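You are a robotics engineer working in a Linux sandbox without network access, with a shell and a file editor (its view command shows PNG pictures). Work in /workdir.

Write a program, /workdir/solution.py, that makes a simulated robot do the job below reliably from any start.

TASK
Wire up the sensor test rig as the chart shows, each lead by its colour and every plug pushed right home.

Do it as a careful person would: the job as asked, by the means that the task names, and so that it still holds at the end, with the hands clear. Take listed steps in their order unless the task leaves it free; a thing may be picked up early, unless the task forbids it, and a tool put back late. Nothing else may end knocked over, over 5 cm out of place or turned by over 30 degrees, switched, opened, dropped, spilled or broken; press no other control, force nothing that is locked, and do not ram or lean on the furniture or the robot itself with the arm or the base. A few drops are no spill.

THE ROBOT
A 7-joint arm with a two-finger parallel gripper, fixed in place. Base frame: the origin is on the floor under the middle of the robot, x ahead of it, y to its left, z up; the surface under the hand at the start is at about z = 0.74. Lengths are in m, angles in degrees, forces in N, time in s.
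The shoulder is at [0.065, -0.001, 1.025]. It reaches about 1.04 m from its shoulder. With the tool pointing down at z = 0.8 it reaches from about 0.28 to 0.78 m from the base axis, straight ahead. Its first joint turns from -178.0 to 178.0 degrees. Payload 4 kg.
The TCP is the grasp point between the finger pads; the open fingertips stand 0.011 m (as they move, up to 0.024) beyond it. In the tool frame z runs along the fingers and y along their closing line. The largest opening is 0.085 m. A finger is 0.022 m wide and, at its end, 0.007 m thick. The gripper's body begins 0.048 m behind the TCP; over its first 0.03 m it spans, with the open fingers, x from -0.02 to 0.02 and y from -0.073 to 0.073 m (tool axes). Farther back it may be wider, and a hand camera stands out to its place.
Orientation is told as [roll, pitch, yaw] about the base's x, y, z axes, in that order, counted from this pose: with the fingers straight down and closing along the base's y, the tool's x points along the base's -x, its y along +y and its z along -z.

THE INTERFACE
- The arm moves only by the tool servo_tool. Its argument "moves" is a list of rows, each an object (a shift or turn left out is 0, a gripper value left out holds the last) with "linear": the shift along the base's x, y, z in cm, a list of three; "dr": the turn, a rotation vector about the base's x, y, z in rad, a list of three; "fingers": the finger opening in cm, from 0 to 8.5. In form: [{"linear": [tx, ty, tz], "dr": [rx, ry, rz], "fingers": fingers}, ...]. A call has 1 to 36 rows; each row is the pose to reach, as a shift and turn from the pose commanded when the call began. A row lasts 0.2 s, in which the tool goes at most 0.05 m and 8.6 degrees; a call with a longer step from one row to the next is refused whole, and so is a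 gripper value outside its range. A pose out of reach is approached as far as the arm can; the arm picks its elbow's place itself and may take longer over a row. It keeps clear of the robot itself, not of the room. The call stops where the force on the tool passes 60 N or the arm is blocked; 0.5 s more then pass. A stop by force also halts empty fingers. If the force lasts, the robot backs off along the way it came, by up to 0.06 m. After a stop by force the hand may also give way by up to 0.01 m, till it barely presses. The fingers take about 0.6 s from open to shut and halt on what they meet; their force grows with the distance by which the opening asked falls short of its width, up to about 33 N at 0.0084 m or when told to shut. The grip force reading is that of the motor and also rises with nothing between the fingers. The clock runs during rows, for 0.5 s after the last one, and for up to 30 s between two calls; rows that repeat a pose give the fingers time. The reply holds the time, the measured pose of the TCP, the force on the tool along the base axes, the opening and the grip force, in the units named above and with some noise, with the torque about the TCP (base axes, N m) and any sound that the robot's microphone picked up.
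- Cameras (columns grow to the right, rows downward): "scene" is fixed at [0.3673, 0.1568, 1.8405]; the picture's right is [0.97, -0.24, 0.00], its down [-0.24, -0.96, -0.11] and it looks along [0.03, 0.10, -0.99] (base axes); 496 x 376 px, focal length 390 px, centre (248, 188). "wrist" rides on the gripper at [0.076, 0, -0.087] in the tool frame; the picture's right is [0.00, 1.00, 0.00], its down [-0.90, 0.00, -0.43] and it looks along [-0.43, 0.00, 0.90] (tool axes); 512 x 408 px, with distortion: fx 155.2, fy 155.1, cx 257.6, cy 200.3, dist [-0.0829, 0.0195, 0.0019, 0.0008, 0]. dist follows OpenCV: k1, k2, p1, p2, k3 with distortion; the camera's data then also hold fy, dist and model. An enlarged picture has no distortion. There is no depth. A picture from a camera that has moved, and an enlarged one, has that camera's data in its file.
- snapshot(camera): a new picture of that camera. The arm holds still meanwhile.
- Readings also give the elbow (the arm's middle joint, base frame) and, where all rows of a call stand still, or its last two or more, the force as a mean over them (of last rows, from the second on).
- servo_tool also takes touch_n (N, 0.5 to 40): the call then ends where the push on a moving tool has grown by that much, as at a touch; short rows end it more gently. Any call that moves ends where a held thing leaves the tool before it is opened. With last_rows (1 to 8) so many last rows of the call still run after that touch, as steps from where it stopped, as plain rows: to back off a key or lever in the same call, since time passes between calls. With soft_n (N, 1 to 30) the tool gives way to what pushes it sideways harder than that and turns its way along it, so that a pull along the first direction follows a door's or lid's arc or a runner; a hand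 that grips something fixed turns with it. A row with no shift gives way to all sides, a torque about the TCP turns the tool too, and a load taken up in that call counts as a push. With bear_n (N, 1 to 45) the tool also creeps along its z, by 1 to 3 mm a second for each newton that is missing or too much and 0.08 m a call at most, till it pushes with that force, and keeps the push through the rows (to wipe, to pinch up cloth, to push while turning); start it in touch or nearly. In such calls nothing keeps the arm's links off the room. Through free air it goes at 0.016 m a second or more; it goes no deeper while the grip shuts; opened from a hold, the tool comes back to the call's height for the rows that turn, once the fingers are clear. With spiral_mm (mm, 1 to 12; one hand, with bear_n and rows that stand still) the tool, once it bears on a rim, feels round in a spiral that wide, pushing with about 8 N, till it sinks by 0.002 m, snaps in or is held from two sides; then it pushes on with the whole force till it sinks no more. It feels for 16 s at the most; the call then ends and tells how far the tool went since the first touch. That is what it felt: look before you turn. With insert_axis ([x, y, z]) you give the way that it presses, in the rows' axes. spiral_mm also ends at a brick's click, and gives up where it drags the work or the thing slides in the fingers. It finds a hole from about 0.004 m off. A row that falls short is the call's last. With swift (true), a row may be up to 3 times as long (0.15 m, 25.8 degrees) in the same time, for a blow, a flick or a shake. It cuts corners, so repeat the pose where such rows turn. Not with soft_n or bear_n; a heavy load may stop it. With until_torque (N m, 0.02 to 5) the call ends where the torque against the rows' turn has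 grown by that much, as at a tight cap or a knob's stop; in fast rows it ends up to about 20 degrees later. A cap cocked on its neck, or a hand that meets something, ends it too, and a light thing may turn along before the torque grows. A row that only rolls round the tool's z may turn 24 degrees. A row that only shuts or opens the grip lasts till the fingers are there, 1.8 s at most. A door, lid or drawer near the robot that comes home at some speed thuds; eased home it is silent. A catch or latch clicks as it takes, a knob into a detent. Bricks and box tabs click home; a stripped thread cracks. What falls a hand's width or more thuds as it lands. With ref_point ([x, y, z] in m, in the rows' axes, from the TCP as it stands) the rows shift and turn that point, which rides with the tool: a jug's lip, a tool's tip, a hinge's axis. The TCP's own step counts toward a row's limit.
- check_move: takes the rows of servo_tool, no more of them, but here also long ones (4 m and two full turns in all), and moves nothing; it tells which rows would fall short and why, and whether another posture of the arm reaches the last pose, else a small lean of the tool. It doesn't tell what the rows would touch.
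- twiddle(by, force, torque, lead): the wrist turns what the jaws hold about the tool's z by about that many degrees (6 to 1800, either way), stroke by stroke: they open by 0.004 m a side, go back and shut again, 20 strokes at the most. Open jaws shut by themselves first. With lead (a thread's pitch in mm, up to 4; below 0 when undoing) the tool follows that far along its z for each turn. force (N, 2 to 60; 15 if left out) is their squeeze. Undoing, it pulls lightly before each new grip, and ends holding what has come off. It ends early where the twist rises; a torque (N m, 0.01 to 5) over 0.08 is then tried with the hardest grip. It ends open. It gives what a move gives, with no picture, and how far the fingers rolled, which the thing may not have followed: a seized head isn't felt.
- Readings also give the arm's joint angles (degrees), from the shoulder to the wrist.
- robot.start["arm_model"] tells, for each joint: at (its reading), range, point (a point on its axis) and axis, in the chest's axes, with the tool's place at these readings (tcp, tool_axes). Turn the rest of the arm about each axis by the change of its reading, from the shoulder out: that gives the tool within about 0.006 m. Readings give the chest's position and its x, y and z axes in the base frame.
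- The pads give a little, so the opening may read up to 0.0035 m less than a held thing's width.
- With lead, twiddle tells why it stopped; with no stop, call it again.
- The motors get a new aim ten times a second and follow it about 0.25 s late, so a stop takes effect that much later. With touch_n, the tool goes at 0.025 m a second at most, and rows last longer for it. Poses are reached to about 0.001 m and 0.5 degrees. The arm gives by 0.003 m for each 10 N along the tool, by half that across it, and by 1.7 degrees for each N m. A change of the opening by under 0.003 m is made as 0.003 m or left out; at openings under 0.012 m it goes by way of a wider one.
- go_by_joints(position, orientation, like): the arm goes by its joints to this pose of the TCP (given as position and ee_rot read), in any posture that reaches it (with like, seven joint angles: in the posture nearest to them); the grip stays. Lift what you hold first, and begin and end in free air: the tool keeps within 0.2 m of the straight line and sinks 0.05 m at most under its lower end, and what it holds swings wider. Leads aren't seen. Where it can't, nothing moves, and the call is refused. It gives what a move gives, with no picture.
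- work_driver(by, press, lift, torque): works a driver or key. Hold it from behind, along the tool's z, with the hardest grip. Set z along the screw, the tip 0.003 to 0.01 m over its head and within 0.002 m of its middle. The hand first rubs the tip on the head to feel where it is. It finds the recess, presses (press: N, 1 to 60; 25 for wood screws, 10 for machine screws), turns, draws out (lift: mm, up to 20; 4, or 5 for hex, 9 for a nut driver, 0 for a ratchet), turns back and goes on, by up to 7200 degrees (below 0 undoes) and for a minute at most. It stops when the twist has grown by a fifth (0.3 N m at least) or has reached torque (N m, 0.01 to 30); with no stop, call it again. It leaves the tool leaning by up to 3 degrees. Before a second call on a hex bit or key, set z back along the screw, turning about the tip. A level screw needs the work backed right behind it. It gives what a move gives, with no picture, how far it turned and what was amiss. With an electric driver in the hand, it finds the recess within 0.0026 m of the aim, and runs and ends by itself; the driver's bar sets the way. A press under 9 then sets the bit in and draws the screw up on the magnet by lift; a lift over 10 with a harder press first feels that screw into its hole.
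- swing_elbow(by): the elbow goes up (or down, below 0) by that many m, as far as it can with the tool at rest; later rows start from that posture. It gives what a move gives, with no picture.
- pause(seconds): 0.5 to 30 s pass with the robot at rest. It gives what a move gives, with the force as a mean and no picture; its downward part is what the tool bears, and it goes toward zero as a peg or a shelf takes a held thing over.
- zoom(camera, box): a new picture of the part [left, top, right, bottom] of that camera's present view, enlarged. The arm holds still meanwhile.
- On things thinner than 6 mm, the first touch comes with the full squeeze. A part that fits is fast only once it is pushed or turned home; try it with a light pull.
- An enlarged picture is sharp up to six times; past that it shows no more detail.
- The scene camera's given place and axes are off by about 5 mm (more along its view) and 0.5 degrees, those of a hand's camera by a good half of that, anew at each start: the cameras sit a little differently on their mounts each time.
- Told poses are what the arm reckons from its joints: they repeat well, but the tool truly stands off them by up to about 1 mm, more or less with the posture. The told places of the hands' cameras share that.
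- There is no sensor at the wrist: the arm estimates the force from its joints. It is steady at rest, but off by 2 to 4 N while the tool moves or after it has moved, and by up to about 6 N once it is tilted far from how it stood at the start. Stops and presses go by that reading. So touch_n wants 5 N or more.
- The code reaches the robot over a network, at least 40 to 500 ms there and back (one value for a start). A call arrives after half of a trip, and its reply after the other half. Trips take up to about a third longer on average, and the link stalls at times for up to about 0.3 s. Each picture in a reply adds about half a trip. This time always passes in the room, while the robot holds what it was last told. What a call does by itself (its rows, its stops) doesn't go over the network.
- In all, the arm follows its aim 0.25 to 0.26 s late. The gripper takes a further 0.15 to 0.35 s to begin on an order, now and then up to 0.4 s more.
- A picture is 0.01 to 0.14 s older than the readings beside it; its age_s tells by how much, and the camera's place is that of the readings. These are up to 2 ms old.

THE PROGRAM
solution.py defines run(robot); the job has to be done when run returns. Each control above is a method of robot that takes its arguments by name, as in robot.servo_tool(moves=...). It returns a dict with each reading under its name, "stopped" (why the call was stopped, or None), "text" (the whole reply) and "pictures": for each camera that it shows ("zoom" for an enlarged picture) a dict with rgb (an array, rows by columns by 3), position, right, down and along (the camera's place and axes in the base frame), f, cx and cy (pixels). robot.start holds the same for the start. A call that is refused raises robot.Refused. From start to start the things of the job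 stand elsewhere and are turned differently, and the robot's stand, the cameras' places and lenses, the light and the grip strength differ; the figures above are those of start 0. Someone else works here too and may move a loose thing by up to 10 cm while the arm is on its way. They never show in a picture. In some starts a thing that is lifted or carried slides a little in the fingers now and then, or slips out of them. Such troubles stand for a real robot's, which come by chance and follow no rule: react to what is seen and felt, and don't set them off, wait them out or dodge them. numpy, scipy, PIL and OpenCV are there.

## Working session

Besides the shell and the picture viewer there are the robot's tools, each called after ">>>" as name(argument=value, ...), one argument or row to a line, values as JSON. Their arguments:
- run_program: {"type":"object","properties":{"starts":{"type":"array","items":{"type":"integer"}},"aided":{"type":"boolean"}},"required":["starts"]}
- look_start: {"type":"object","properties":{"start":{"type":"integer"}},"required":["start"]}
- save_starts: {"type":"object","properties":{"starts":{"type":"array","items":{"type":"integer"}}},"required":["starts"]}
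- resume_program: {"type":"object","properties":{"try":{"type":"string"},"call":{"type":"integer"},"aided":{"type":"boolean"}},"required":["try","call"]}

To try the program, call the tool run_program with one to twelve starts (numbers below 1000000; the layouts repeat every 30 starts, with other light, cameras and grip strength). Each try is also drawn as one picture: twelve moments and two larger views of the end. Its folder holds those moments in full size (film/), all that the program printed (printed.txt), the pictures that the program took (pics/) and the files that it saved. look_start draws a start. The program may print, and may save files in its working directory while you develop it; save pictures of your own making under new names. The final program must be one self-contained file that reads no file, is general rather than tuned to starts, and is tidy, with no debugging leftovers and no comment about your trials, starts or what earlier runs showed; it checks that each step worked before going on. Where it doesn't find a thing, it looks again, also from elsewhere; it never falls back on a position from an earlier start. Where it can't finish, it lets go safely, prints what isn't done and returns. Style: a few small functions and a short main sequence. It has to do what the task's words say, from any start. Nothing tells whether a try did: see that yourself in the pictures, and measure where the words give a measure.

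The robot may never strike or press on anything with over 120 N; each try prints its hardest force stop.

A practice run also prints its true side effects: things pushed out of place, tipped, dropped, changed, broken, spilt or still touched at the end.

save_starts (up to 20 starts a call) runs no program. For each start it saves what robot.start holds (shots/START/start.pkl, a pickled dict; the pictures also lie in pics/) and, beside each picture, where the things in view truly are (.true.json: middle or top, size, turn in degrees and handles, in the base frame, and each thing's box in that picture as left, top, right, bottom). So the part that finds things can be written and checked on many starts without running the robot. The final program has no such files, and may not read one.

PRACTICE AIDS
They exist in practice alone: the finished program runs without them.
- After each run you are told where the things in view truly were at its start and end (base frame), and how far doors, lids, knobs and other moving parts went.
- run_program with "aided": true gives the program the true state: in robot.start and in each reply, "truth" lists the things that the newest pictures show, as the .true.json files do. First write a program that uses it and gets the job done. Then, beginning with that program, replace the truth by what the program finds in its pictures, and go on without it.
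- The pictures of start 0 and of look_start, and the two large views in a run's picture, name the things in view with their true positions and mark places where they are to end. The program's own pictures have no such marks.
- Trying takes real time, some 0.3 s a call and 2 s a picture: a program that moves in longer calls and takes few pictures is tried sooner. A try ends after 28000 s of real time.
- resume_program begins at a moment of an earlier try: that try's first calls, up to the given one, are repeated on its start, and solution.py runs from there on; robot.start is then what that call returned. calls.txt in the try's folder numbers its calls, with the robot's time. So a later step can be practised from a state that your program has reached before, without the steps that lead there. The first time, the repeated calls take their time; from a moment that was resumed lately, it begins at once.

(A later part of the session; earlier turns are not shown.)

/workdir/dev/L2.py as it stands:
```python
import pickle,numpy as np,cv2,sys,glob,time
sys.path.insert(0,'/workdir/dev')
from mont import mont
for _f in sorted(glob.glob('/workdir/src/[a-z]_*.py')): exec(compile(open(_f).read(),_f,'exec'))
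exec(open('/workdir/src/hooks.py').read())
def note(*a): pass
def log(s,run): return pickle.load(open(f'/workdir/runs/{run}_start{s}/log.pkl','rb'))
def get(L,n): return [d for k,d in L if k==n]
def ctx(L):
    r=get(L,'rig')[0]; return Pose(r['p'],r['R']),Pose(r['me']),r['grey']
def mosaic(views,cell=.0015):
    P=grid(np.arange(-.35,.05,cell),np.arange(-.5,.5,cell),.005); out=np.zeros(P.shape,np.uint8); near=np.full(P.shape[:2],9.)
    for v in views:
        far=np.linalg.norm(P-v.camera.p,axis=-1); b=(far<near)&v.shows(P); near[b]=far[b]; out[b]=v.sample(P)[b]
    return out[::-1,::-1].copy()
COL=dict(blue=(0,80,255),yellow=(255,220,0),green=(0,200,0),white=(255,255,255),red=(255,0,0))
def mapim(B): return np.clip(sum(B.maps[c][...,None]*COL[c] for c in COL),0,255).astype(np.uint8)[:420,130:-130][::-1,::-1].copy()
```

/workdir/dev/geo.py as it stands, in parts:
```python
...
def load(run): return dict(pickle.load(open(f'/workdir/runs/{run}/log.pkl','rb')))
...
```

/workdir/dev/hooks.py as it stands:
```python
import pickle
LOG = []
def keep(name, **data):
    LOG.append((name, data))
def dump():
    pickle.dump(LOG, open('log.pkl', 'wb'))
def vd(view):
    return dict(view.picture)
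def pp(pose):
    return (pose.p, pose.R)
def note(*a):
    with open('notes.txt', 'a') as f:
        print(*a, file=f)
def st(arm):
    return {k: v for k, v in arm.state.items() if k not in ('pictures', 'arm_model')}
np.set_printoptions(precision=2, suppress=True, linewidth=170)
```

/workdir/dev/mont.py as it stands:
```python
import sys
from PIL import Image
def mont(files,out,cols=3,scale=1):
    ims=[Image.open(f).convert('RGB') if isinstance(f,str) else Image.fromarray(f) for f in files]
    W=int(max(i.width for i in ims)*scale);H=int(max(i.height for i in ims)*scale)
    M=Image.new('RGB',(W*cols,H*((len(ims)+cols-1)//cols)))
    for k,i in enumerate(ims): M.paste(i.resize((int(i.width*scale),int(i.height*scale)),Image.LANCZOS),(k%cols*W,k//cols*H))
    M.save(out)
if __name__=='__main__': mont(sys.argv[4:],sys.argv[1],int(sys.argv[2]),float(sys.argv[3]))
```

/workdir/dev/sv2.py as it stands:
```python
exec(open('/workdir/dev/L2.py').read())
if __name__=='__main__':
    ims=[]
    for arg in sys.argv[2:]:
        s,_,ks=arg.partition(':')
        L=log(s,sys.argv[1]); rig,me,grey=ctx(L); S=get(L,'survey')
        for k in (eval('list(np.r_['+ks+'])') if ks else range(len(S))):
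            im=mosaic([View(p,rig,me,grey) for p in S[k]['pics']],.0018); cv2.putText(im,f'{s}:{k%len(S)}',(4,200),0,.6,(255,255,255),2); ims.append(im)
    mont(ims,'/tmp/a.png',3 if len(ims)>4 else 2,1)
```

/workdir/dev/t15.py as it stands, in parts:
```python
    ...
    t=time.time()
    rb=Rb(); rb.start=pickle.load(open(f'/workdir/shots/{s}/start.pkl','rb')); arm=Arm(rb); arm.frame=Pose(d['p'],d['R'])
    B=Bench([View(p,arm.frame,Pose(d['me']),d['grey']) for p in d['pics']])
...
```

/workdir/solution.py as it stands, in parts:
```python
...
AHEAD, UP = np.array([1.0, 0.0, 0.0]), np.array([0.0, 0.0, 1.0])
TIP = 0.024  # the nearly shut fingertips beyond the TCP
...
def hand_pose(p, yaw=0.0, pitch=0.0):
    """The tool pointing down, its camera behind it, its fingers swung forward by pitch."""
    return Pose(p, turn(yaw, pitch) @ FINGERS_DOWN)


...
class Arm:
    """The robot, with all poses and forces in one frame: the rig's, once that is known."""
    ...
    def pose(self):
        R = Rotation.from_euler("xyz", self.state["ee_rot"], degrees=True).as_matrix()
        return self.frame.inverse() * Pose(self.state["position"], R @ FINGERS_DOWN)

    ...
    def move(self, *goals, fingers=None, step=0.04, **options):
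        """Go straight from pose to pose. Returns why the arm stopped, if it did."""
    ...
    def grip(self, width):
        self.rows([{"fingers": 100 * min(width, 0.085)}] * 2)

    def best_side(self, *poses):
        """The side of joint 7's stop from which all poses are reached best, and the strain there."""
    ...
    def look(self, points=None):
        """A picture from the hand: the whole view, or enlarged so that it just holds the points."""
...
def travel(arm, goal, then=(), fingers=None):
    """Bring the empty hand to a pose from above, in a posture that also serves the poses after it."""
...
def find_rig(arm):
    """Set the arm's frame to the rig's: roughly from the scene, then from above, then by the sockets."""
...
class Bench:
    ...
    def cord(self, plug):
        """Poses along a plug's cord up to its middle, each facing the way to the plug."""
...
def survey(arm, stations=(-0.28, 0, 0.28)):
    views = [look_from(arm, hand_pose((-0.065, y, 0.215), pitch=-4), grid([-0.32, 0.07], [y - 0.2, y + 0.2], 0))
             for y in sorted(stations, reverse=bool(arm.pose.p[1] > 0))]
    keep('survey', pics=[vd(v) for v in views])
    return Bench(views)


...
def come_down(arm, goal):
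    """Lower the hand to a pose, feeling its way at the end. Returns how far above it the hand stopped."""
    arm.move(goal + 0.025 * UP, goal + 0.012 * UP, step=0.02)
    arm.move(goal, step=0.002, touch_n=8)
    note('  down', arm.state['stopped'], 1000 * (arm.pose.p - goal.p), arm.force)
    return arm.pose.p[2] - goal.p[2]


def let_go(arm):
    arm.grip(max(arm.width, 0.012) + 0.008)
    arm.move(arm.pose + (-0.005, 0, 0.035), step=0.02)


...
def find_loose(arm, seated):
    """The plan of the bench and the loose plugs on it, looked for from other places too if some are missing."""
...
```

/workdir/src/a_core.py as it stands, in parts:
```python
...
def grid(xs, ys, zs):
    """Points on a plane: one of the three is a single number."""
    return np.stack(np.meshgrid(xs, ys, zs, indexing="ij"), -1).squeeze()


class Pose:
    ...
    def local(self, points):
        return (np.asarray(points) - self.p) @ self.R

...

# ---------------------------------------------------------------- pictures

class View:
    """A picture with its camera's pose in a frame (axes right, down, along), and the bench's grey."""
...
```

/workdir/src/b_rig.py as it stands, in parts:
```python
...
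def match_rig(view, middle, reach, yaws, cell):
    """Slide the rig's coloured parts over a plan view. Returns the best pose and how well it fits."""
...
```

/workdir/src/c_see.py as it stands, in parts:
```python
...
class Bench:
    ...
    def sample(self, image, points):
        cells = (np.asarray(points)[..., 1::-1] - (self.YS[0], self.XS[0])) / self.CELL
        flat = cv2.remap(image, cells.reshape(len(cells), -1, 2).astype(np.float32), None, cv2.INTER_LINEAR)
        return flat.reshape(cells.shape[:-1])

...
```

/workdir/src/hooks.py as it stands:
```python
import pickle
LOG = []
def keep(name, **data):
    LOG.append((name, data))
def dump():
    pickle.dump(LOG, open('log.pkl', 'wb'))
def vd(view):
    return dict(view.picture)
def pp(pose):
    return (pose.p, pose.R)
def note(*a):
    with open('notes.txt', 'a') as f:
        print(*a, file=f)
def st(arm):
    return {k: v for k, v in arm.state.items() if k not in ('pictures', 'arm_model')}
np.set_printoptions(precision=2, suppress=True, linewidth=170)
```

View /tmp/a.png

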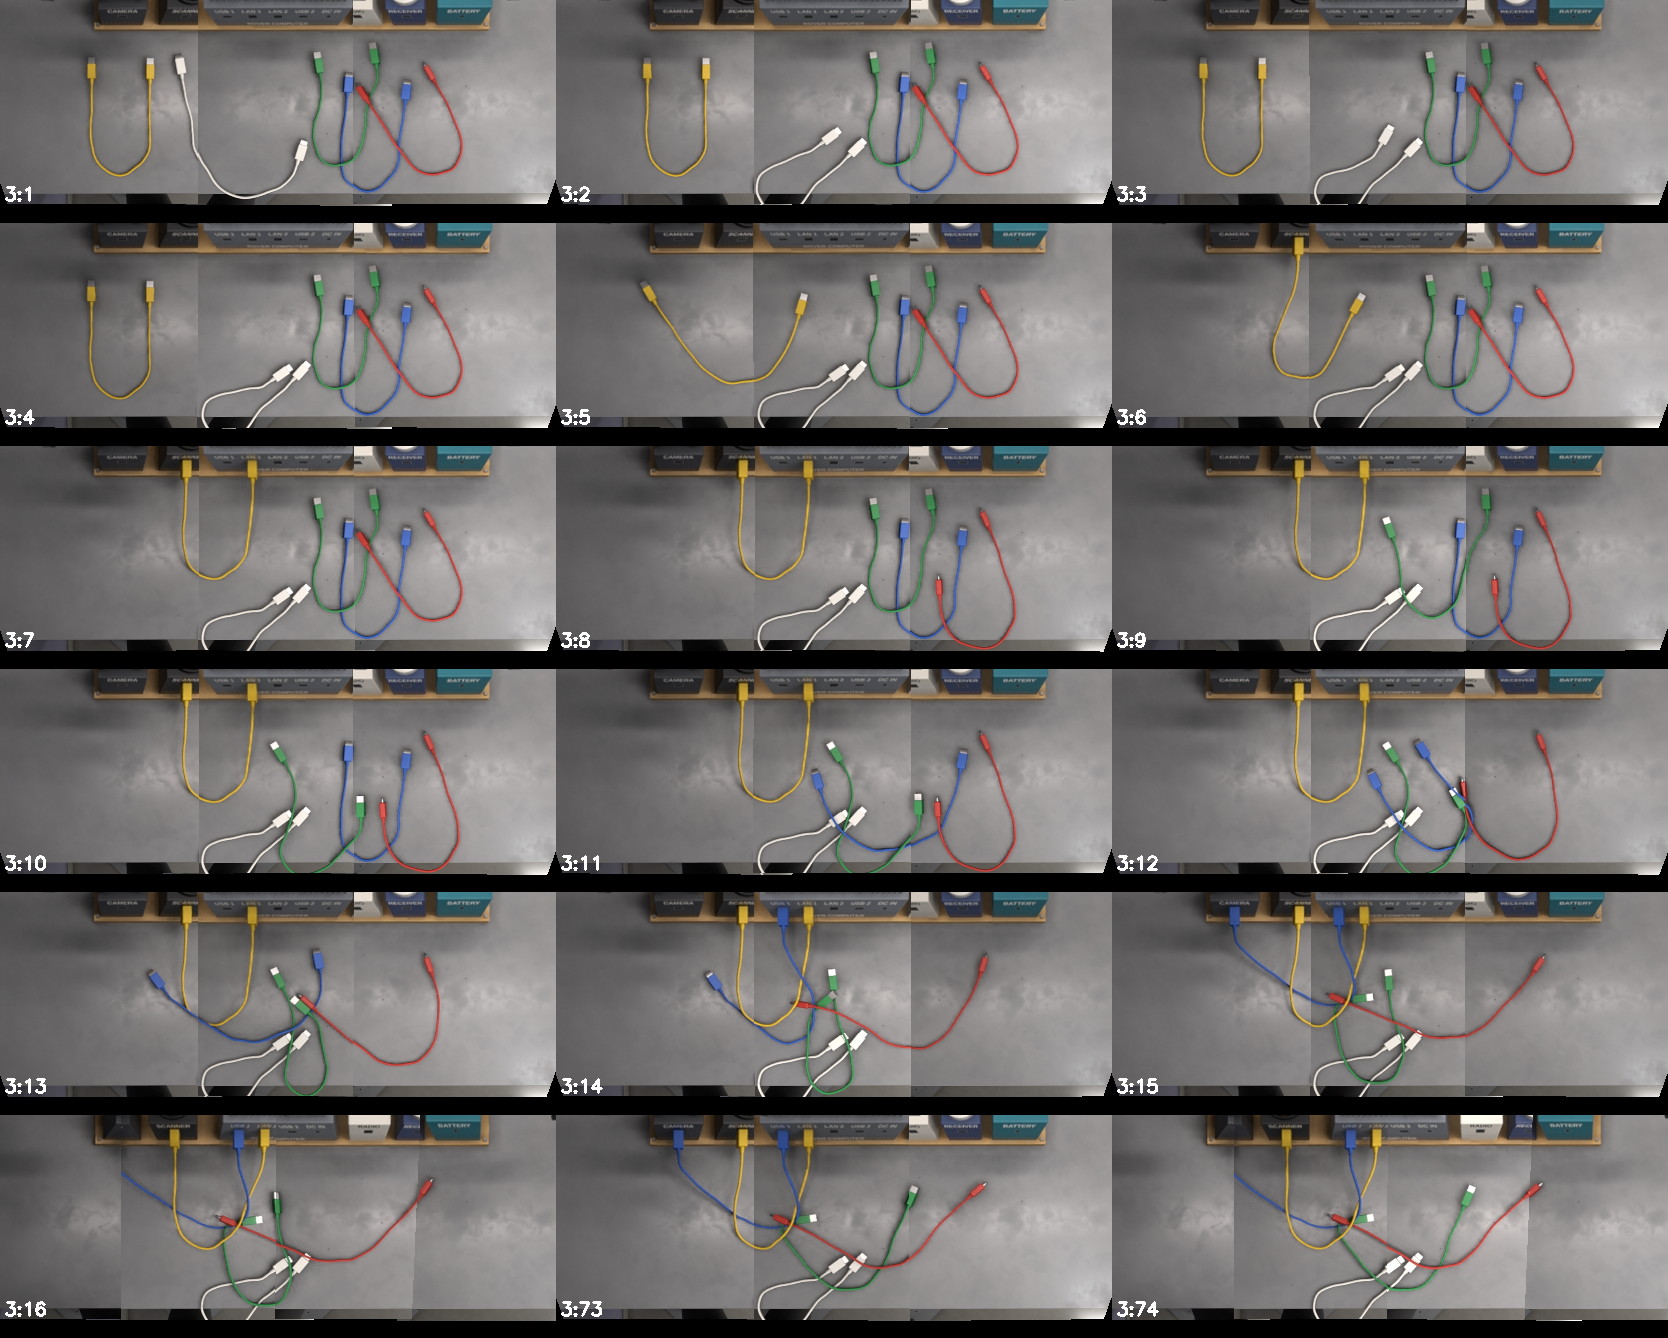

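```bash
cd /workdir; for s in 0 1 2 3 5 7; do echo "$s: $(grep -E '^(blue|red|green|white|yellow)|TROUBLE' runs/010_start$s/notes.txt | sed -E 's/ -?[0-9]+\.[0-9]+ \[.*//' | tr '\n' ',')"; done; python dev/sv2.py 010 0:4,6,8 1:4,6,8 2:4,6,8 3:4,6,8 5:4,6,8 7:4,6,8
```

```text
0: yellow SCANNER,green LAN 2,white USB 2,red BATTERY,green RADIO,yellow LAN 1,red DC IN,blue USB 1,white RECEIVER,blue CAMERA, TROUBLE the arm fell short of its goal,
1: yellow SCANNER,green LAN 2,yellow LAN 1,green RADIO,blue USB 1,blue CAMERA,white USB 2,red BATTERY,red DC IN,white RECEIVER,
2: yellow SCANNER,green RADIO,white USB 2,green LAN 2,yellow LAN 1,white RECEIVER,red BATTERY,red DC IN,blue CAMERA,blue USB 1, TROUBLE plug not where it was,
3: green LAN 2,green RADIO,blue USB 1,white USB 2,yellow SCANNER,yellow LAN 1,red BATTERY,white RECEIVER,blue CAMERA,red DC IN,
5: blue USB 1,blue CAMERA, TROUBLE out of the arm's reach,
7: red BATTERY,red DC IN,blue USB 1,green LAN 2,green RADIO,white USB 2,white RECEIVER,yellow SCANNER,yellow LAN 1,blue CAMERA, TROUBLE plug not where it was,Traceback (most recent call last):
  File "/workdir/dev/sv2.py", line 8, in <module>
    im=mosaic([View(p,rig,me,grey) for p in S[k]['pics']],.0018); cv2.putText(im,f'{s}:{k%len(S)}',(4,200),0,.6,(255,255,255),2); ims.append(im)
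                                            ~^^^
IndexError: list index out of range
```

View /tmp/a.png

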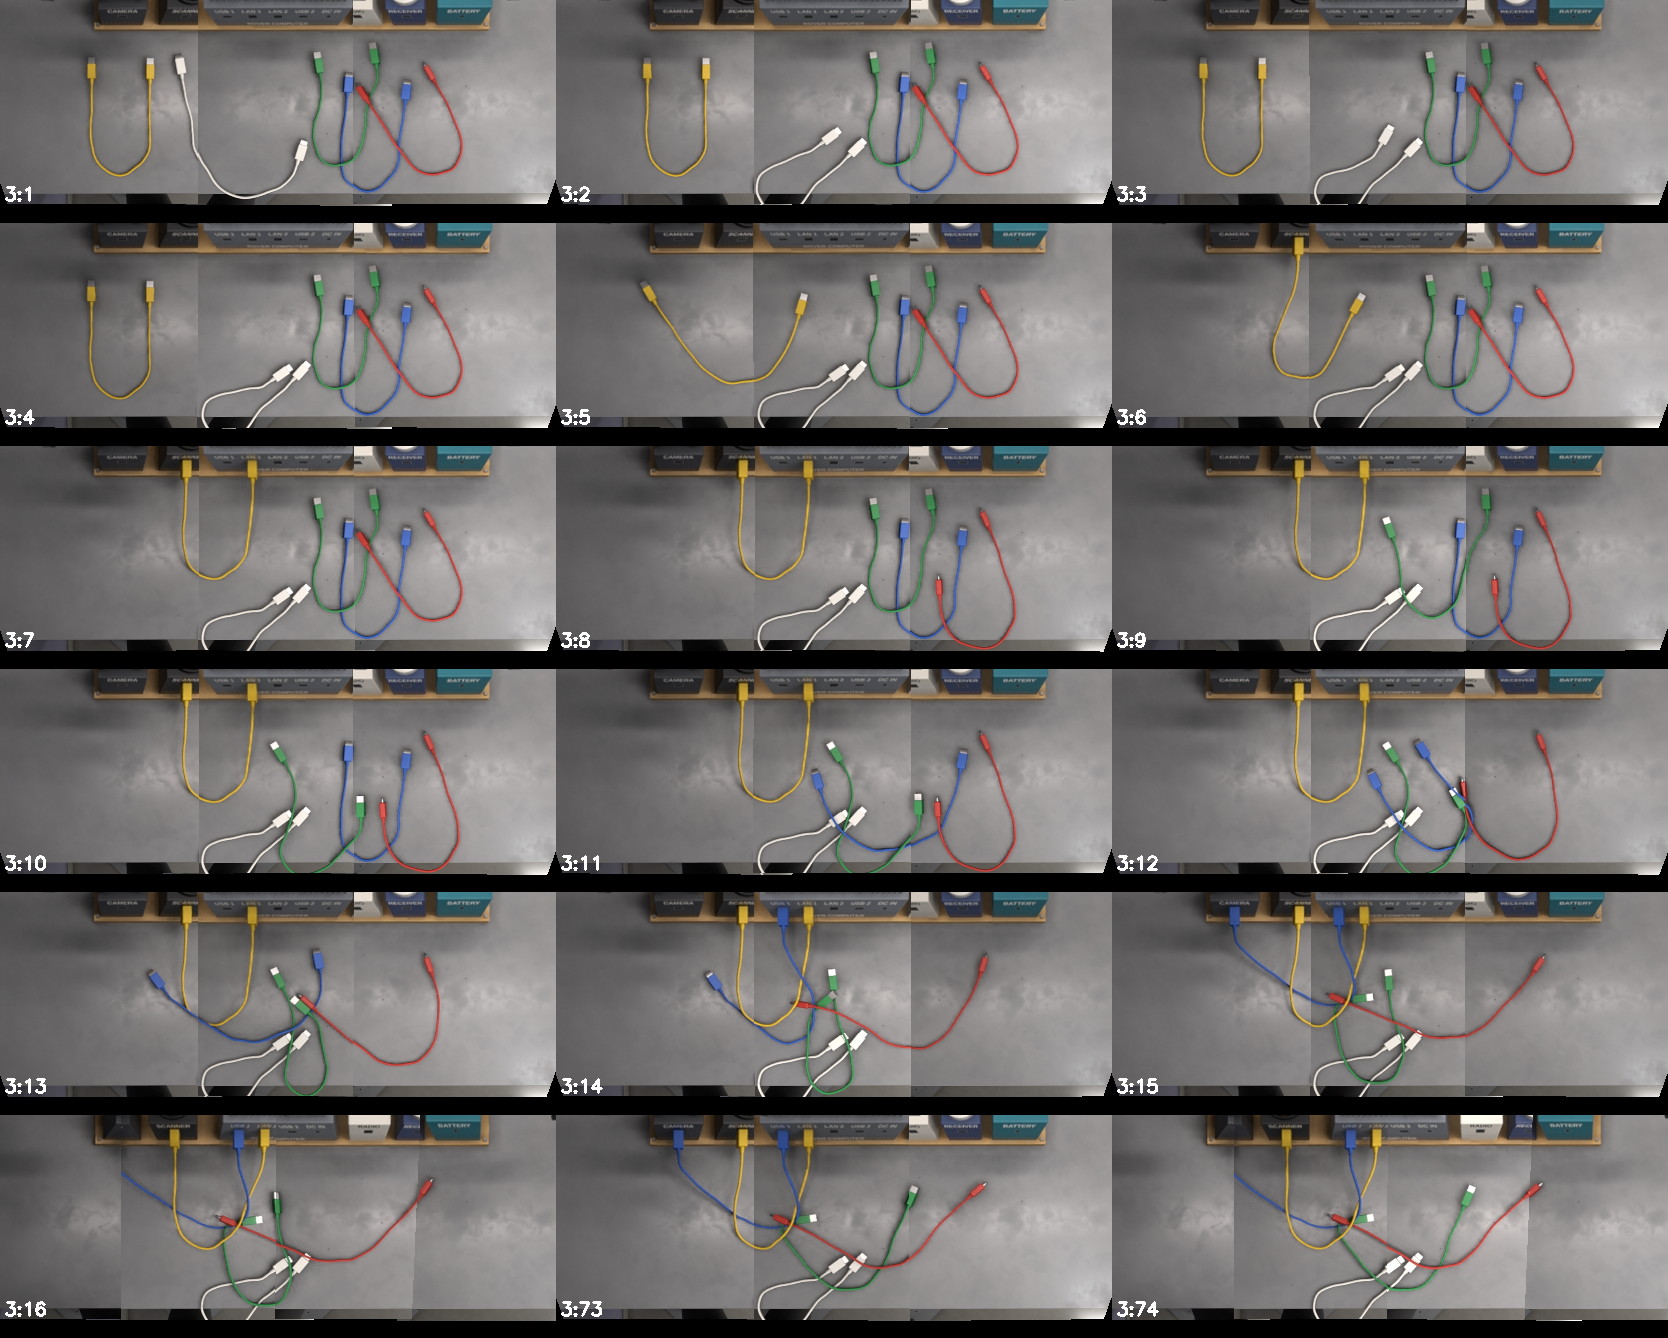

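```bash
cd /workdir; cat > dev/exp2.py <<'E'
def run(robot):
    arm = Arm(robot)
    try:
        find_rig(arm)
        for colour, to in (('yellow', 0.42), ('blue', 0.29), ('red', -0.2), ('green', -0.36)):
            bench, loose = find_loose(arm, set())
            plugs = loose[colour]
            a, b = bench.cord(plugs[0]), bench.cord(plugs[1])
            k = int(np.argmin([np.linalg.norm(p.p - q.p) for p, q in zip(a, b)]))
            mid = (plugs[0].pose.p + plugs[1].pose.p) / 2
            note(colour, 'k', k, a[k].p, b[k].p)
            bight = a[k]
            reach = (mid - bight.p) * (1, 1, 0)
            r = np.linalg.norm(reach)
            head = np.degrees(np.arctan2(reach[1], reach[0]))
            options = []
            for flip in (0, 180):
                yaw = bight.yaw + flip
                z = TIP + 0.0008
                start = np.r_[bight.p[:2], z]
                end = np.array([-0.26, to, z + 0.003])
                up = [hand_pose(start + reach * 0.9 * (1 - np.cos(t)) + UP * r * np.sin(t), yaw) for t in np.radians([0, 20, 45, 70, 90])]
                down = [hand_pose(end + AHEAD * r * (1 - np.cos(t)) + UP * r * np.sin(t), yaw - head) for t in np.radians([90, 70, 45, 20, 0])]
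                way = up + [up[-1] + 0.06 * UP, down[0] + 0.06 * UP] + down
                options.append((arm.best_side(*way)[1], flip, way))
            note([o[:2] for o in options])
            strain, _, way = min(options, key=lambda o: o[:2])
            if strain > 60: continue
            travel(arm, way[0] + 0.04 * UP, then=way, fingers=0.016)
            come_down(arm, way[0])
            arm.grip(0)
            note('w', arm.width)
            note(arm.move(*way[1:7], step=0.015), arm.force)
            robot.snapshot(camera='scene')
            keep('hang', pic=vd(arm.look()))
            note(arm.move(*way[7:], step=0.01), arm.force)
            let_go(arm)
        survey(arm)
    finally:
        dump()
E
cat src/[a-z]_*.py src/hooks.py > solution.py; echo >> solution.py; cat dev/exp2.py >> solution.py
```

```text
(no output)
```

>>> run_program(
  starts=[0,7],
  aided=true,
)

```text
start 0: the program ran to its end; ended at 375 s after 106 calls; force stops 0; side effects: none; picture: runs/012_start0/film.png
truly, at the start (base frame, m): blue lead middle [0.509, 0.111, 0.743]; blue plug middle [0.502, 0.235, 0.744], turned -21.0 degrees; blue plug middle [0.598, 0.197, 0.744], turned -21.0 degrees; yellow lead middle [0.141, 0.551, 0.743]; yellow plug middle [0.222, 0.648, 0.746], turned -64.0 degrees; yellow plug middle [0.267, 0.554, 0.746], turned -64.0 degrees; green lead middle [0.37, 0.298, 0.743]; green plug middle [0.434, 0.414, 0.746], turned -60.0 degrees; green plug middle [0.486, 0.324, 0.746], turned -60.0 degrees; white lead middle [0.207, 0.362, 0.743]; white plug middle [0.292, 0.452, 0.744], turned -68.0 degrees; white plug middle [0.331, 0.356, 0.744], turned -68.0 degrees; red lead middle [0.694, 0.014, 0.743]; red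 plug middle [0.691, 0.138, 0.745], turned -23.0 degrees; red plug middle [0.786, 0.098, 0.745], turned -23.0 degrees
truly, at the end (base frame, m): blue lead middle [0.155, 0.462, 0.744]; blue plug middle [0.203, 0.567, 0.744], turned -58.0 degrees; blue plug middle [0.263, 0.515, 0.744], turned -34.0 degrees; yellow lead middle [0.055, 0.541, 0.743]; yellow plug middle [0.11, 0.644, 0.746], turned -69.0 degrees; yellow plug middle [0.166, 0.583, 0.746], turned -28.0 degrees; green lead middle [0.624, 0.005, 0.745]; green plug middle [0.695, 0.108, 0.749], turned -69.0 degrees; green plug middle [0.711, 0.059, 0.746], turned -37.0 degrees; white lead middle [0.207, 0.362, 0.743]; white plug middle [0.292, 0.452, 0.744], turned -68.0 degrees; white plug middle [0.331, 0.356, 0.744], turned -68.0 degrees; red lead middle [0.694, 0.014, 0.743]; red plug middle [0.691, 0.138, 0.745], turned -23.0 degrees; red plug middle [0.786, 0.098, 0.745], turned -23.0 degrees; wiring chart middle [0.677, 0.603, 0.873], turned -29.0 degrees

start 7: the program ran to its end; ended at 418 s after 108 calls; force stops 0; side effects: none; picture: runs/012_start7/film.png
truly, at the start (base frame, m): blue lead middle [0.436, 0.139, 0.743]; blue plug middle [0.514, 0.246, 0.744], turned -64.0 degrees; blue plug middle [0.55, 0.145, 0.744], turned -49.0 degrees; yellow lead middle [0.205, 0.368, 0.743]; yellow plug middle [0.269, 0.476, 0.746], turned -55.0 degrees; yellow plug middle [0.329, 0.391, 0.746], turned -55.0 degrees; green lead middle [0.415, 0.146, 0.744]; green plug middle [0.469, 0.259, 0.746], turned -50.0 degrees; green plug middle [0.537, 0.18, 0.746], turned -51.0 degrees; white lead middle [0.298, 0.274, 0.743]; white plug middle [0.379, 0.369, 0.744],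 turned -65.0 degrees; white plug middle [0.423, 0.274, 0.744], turned -65.0 degrees; red lead middle [0.678, -0.087, 0.743]; red plug middle [0.644, 0.033, 0.745], turned -9.0 degrees; red plug middle [0.747, 0.017, 0.745], turned -9.0 degrees
truly, at the end (base frame, m): blue lead middle [0.193, 0.353, 0.743]; blue plug middle [0.253, 0.458, 0.744], turned -59.0 degrees; blue plug middle [0.298, 0.396, 0.744], turned -36.0 degrees; yellow lead middle [0.102, 0.449, 0.743]; yellow plug middle [0.166, 0.545, 0.746], turned -63.0 degrees; yellow plug middle [0.21, 0.498, 0.746], turned -39.0 degrees; green lead middle [0.451, 0.134, 0.743]; green plug middle [0.471, 0.258, 0.746], turned -40.0 degrees; green plug middle [0.58, 0.182, 0.746], turned -52.0 degrees; white lead middle [0.298, 0.274, 0.743]; white plug middle [0.379, 0.369, 0.744], turned -65.0 degrees; white plug middle [0.423, 0.274, 0.744], turned -65.0 degrees; red lead middle [0.537, 0.012, 0.743]; red plug middle [0.59, 0.109, 0.745], turned -63.0 degrees; red plug middle [0.647, 0.065, 0.745], turned -34.0 degrees; red log book middle [1.057, 0.187, 0.749], turned -53.0 degrees
```

```bash
cd /workdir; grep -v -E "^(loose|scene|wrist|calib|rig)" runs/012_start0/notes.txt runs/012_start7/notes.txt -h | cut -c1-150; python dev/sv2.py 012 0 7
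```

```text
yellow k 33 [-0.21  0.39  0.01] [-0.21  0.39  0.01]
[(0, 0), (0, 180)]
  down None [0.28 0.15 0.36] [-0.99 -1.13  0.3 ]
w 0.0033
None [-0.92 -0.64  0.1 ]
None [ 0.78 -0.21  0.5 ]
blue k 32 [-0.26 -0.24  0.  ] [-0.26 -0.24  0.  ]
[(0, 0), (0, 180)]
  down None [ 0.3   0.1  -0.04] [-0.14 -0.    0.5 ]
w 0.0033
None [ 0.28 -0.57 -0.1 ]
None [-1.41 -0.42  1.8 ]
red k 32 [-0.2  -0.43  0.01] [-0.2  -0.43  0.01]
[(inf, 0), (inf, 180)]
green k 33 [-0.23  0.03  0.01] [-0.23  0.04  0.01]
[(0, 0), (0, 180)]
  down None [ 0.18 -0.36 -0.24] [ 0.35 -2.62  0.6 ]
w 0.0033
None [-1.63  0.07  1.3 ]
None [-0.92 -0.07  1.  ]
yellow k 33 [-0.25  0.3   0.01] [-0.25  0.3   0.01]
[(0, 0), (0, 180)]
  down None [ 0.22  0.08 -0.24] [ 0.42  0.42 -0.2 ]
w 0.0032
None [ 0.71 -0.28 -1.  ]
None [ 2.83 -1.13  0.1 ]
blue k 32 [-0.24 -0.01  0.  ] [-0.24 -0.01  0.  ]
[(0, 0), (0, 180)]
  down None [ 0.13  0.06 -0.04] [ 1.98 -0.14 -2.7 ]
w 0.0032
None [ 2.47 -2.48 -1.8 ]
None [ 0.49 -1.34 -0.4 ]
red k 32 [-0.22 -0.41  0.01] [-0.22 -0.41  0.01]
[(45, 0), (inf, 180)]
  down None [-0.36 -0.68 -0.44] [ 3.25 -0.99 -0.8 ]
w 0.0032
None [ 1.55 -1.84 -3.5 ]
None [ 0.64  1.06 -1.4 ]
green k 33 [-0.24 -0.06  0.01] [-0.24 -0.06  0.01]
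[(inf, 0), (inf, 180)]
```

View /tmp/a.png

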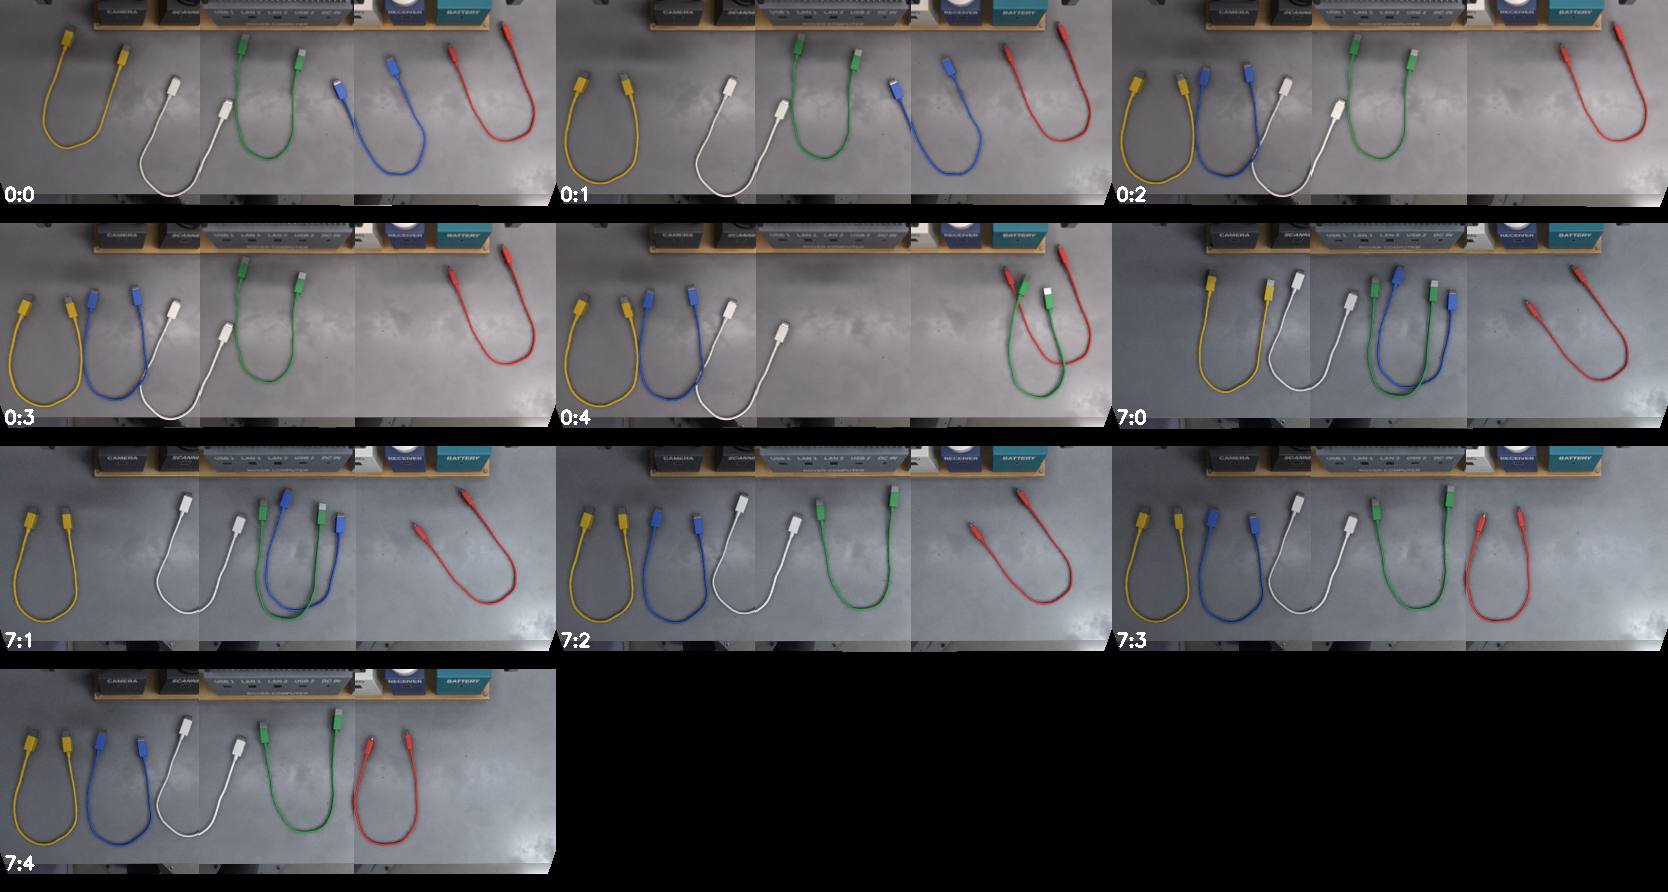

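```bash
cd /workdir; cat > dev/t16.py <<'E'
exec(open('/workdir/dev/L2.py').read())
ims=[];R={}
for s in range(20):
    st_=pickle.load(open(f'/workdir/shots/{s}/start.pkl','rb')); F=Pose((0,0,.74))
    rig,fit=match_rig(View(st_['pictures']['scene'],F),(0.45,0),.6,np.arange(-10,55,1.5),.004)
    F=F*rig; R[s]=pp(F); v=View(st_['pictures']['scene'],F)
    im=v.sample(grid(np.arange(-.4,.2,.004),np.arange(-.75,.85,.004),0),border=cv2.BORDER_CONSTANT)[::-1,::-1].copy()
    for y in (-.5,0,.5,.6): cv2.line(im,(int((.85-y)/.004),135),(int((.85-y)/.004),150),(255,255,0),1)
    b=F.local((.065,0,0)); cv2.putText(im,f'{s} {b[0]:.2f} {b[1]:.2f}',(2,14),0,.45,(255,255,0),1); ims.append(im)
pickle.dump(R,open('/workdir/dev/rigs.pkl','wb'))
mont(ims,'/tmp/a.png',4,1.15)
E
python dev/t16.py
```

```text
(no output)
```

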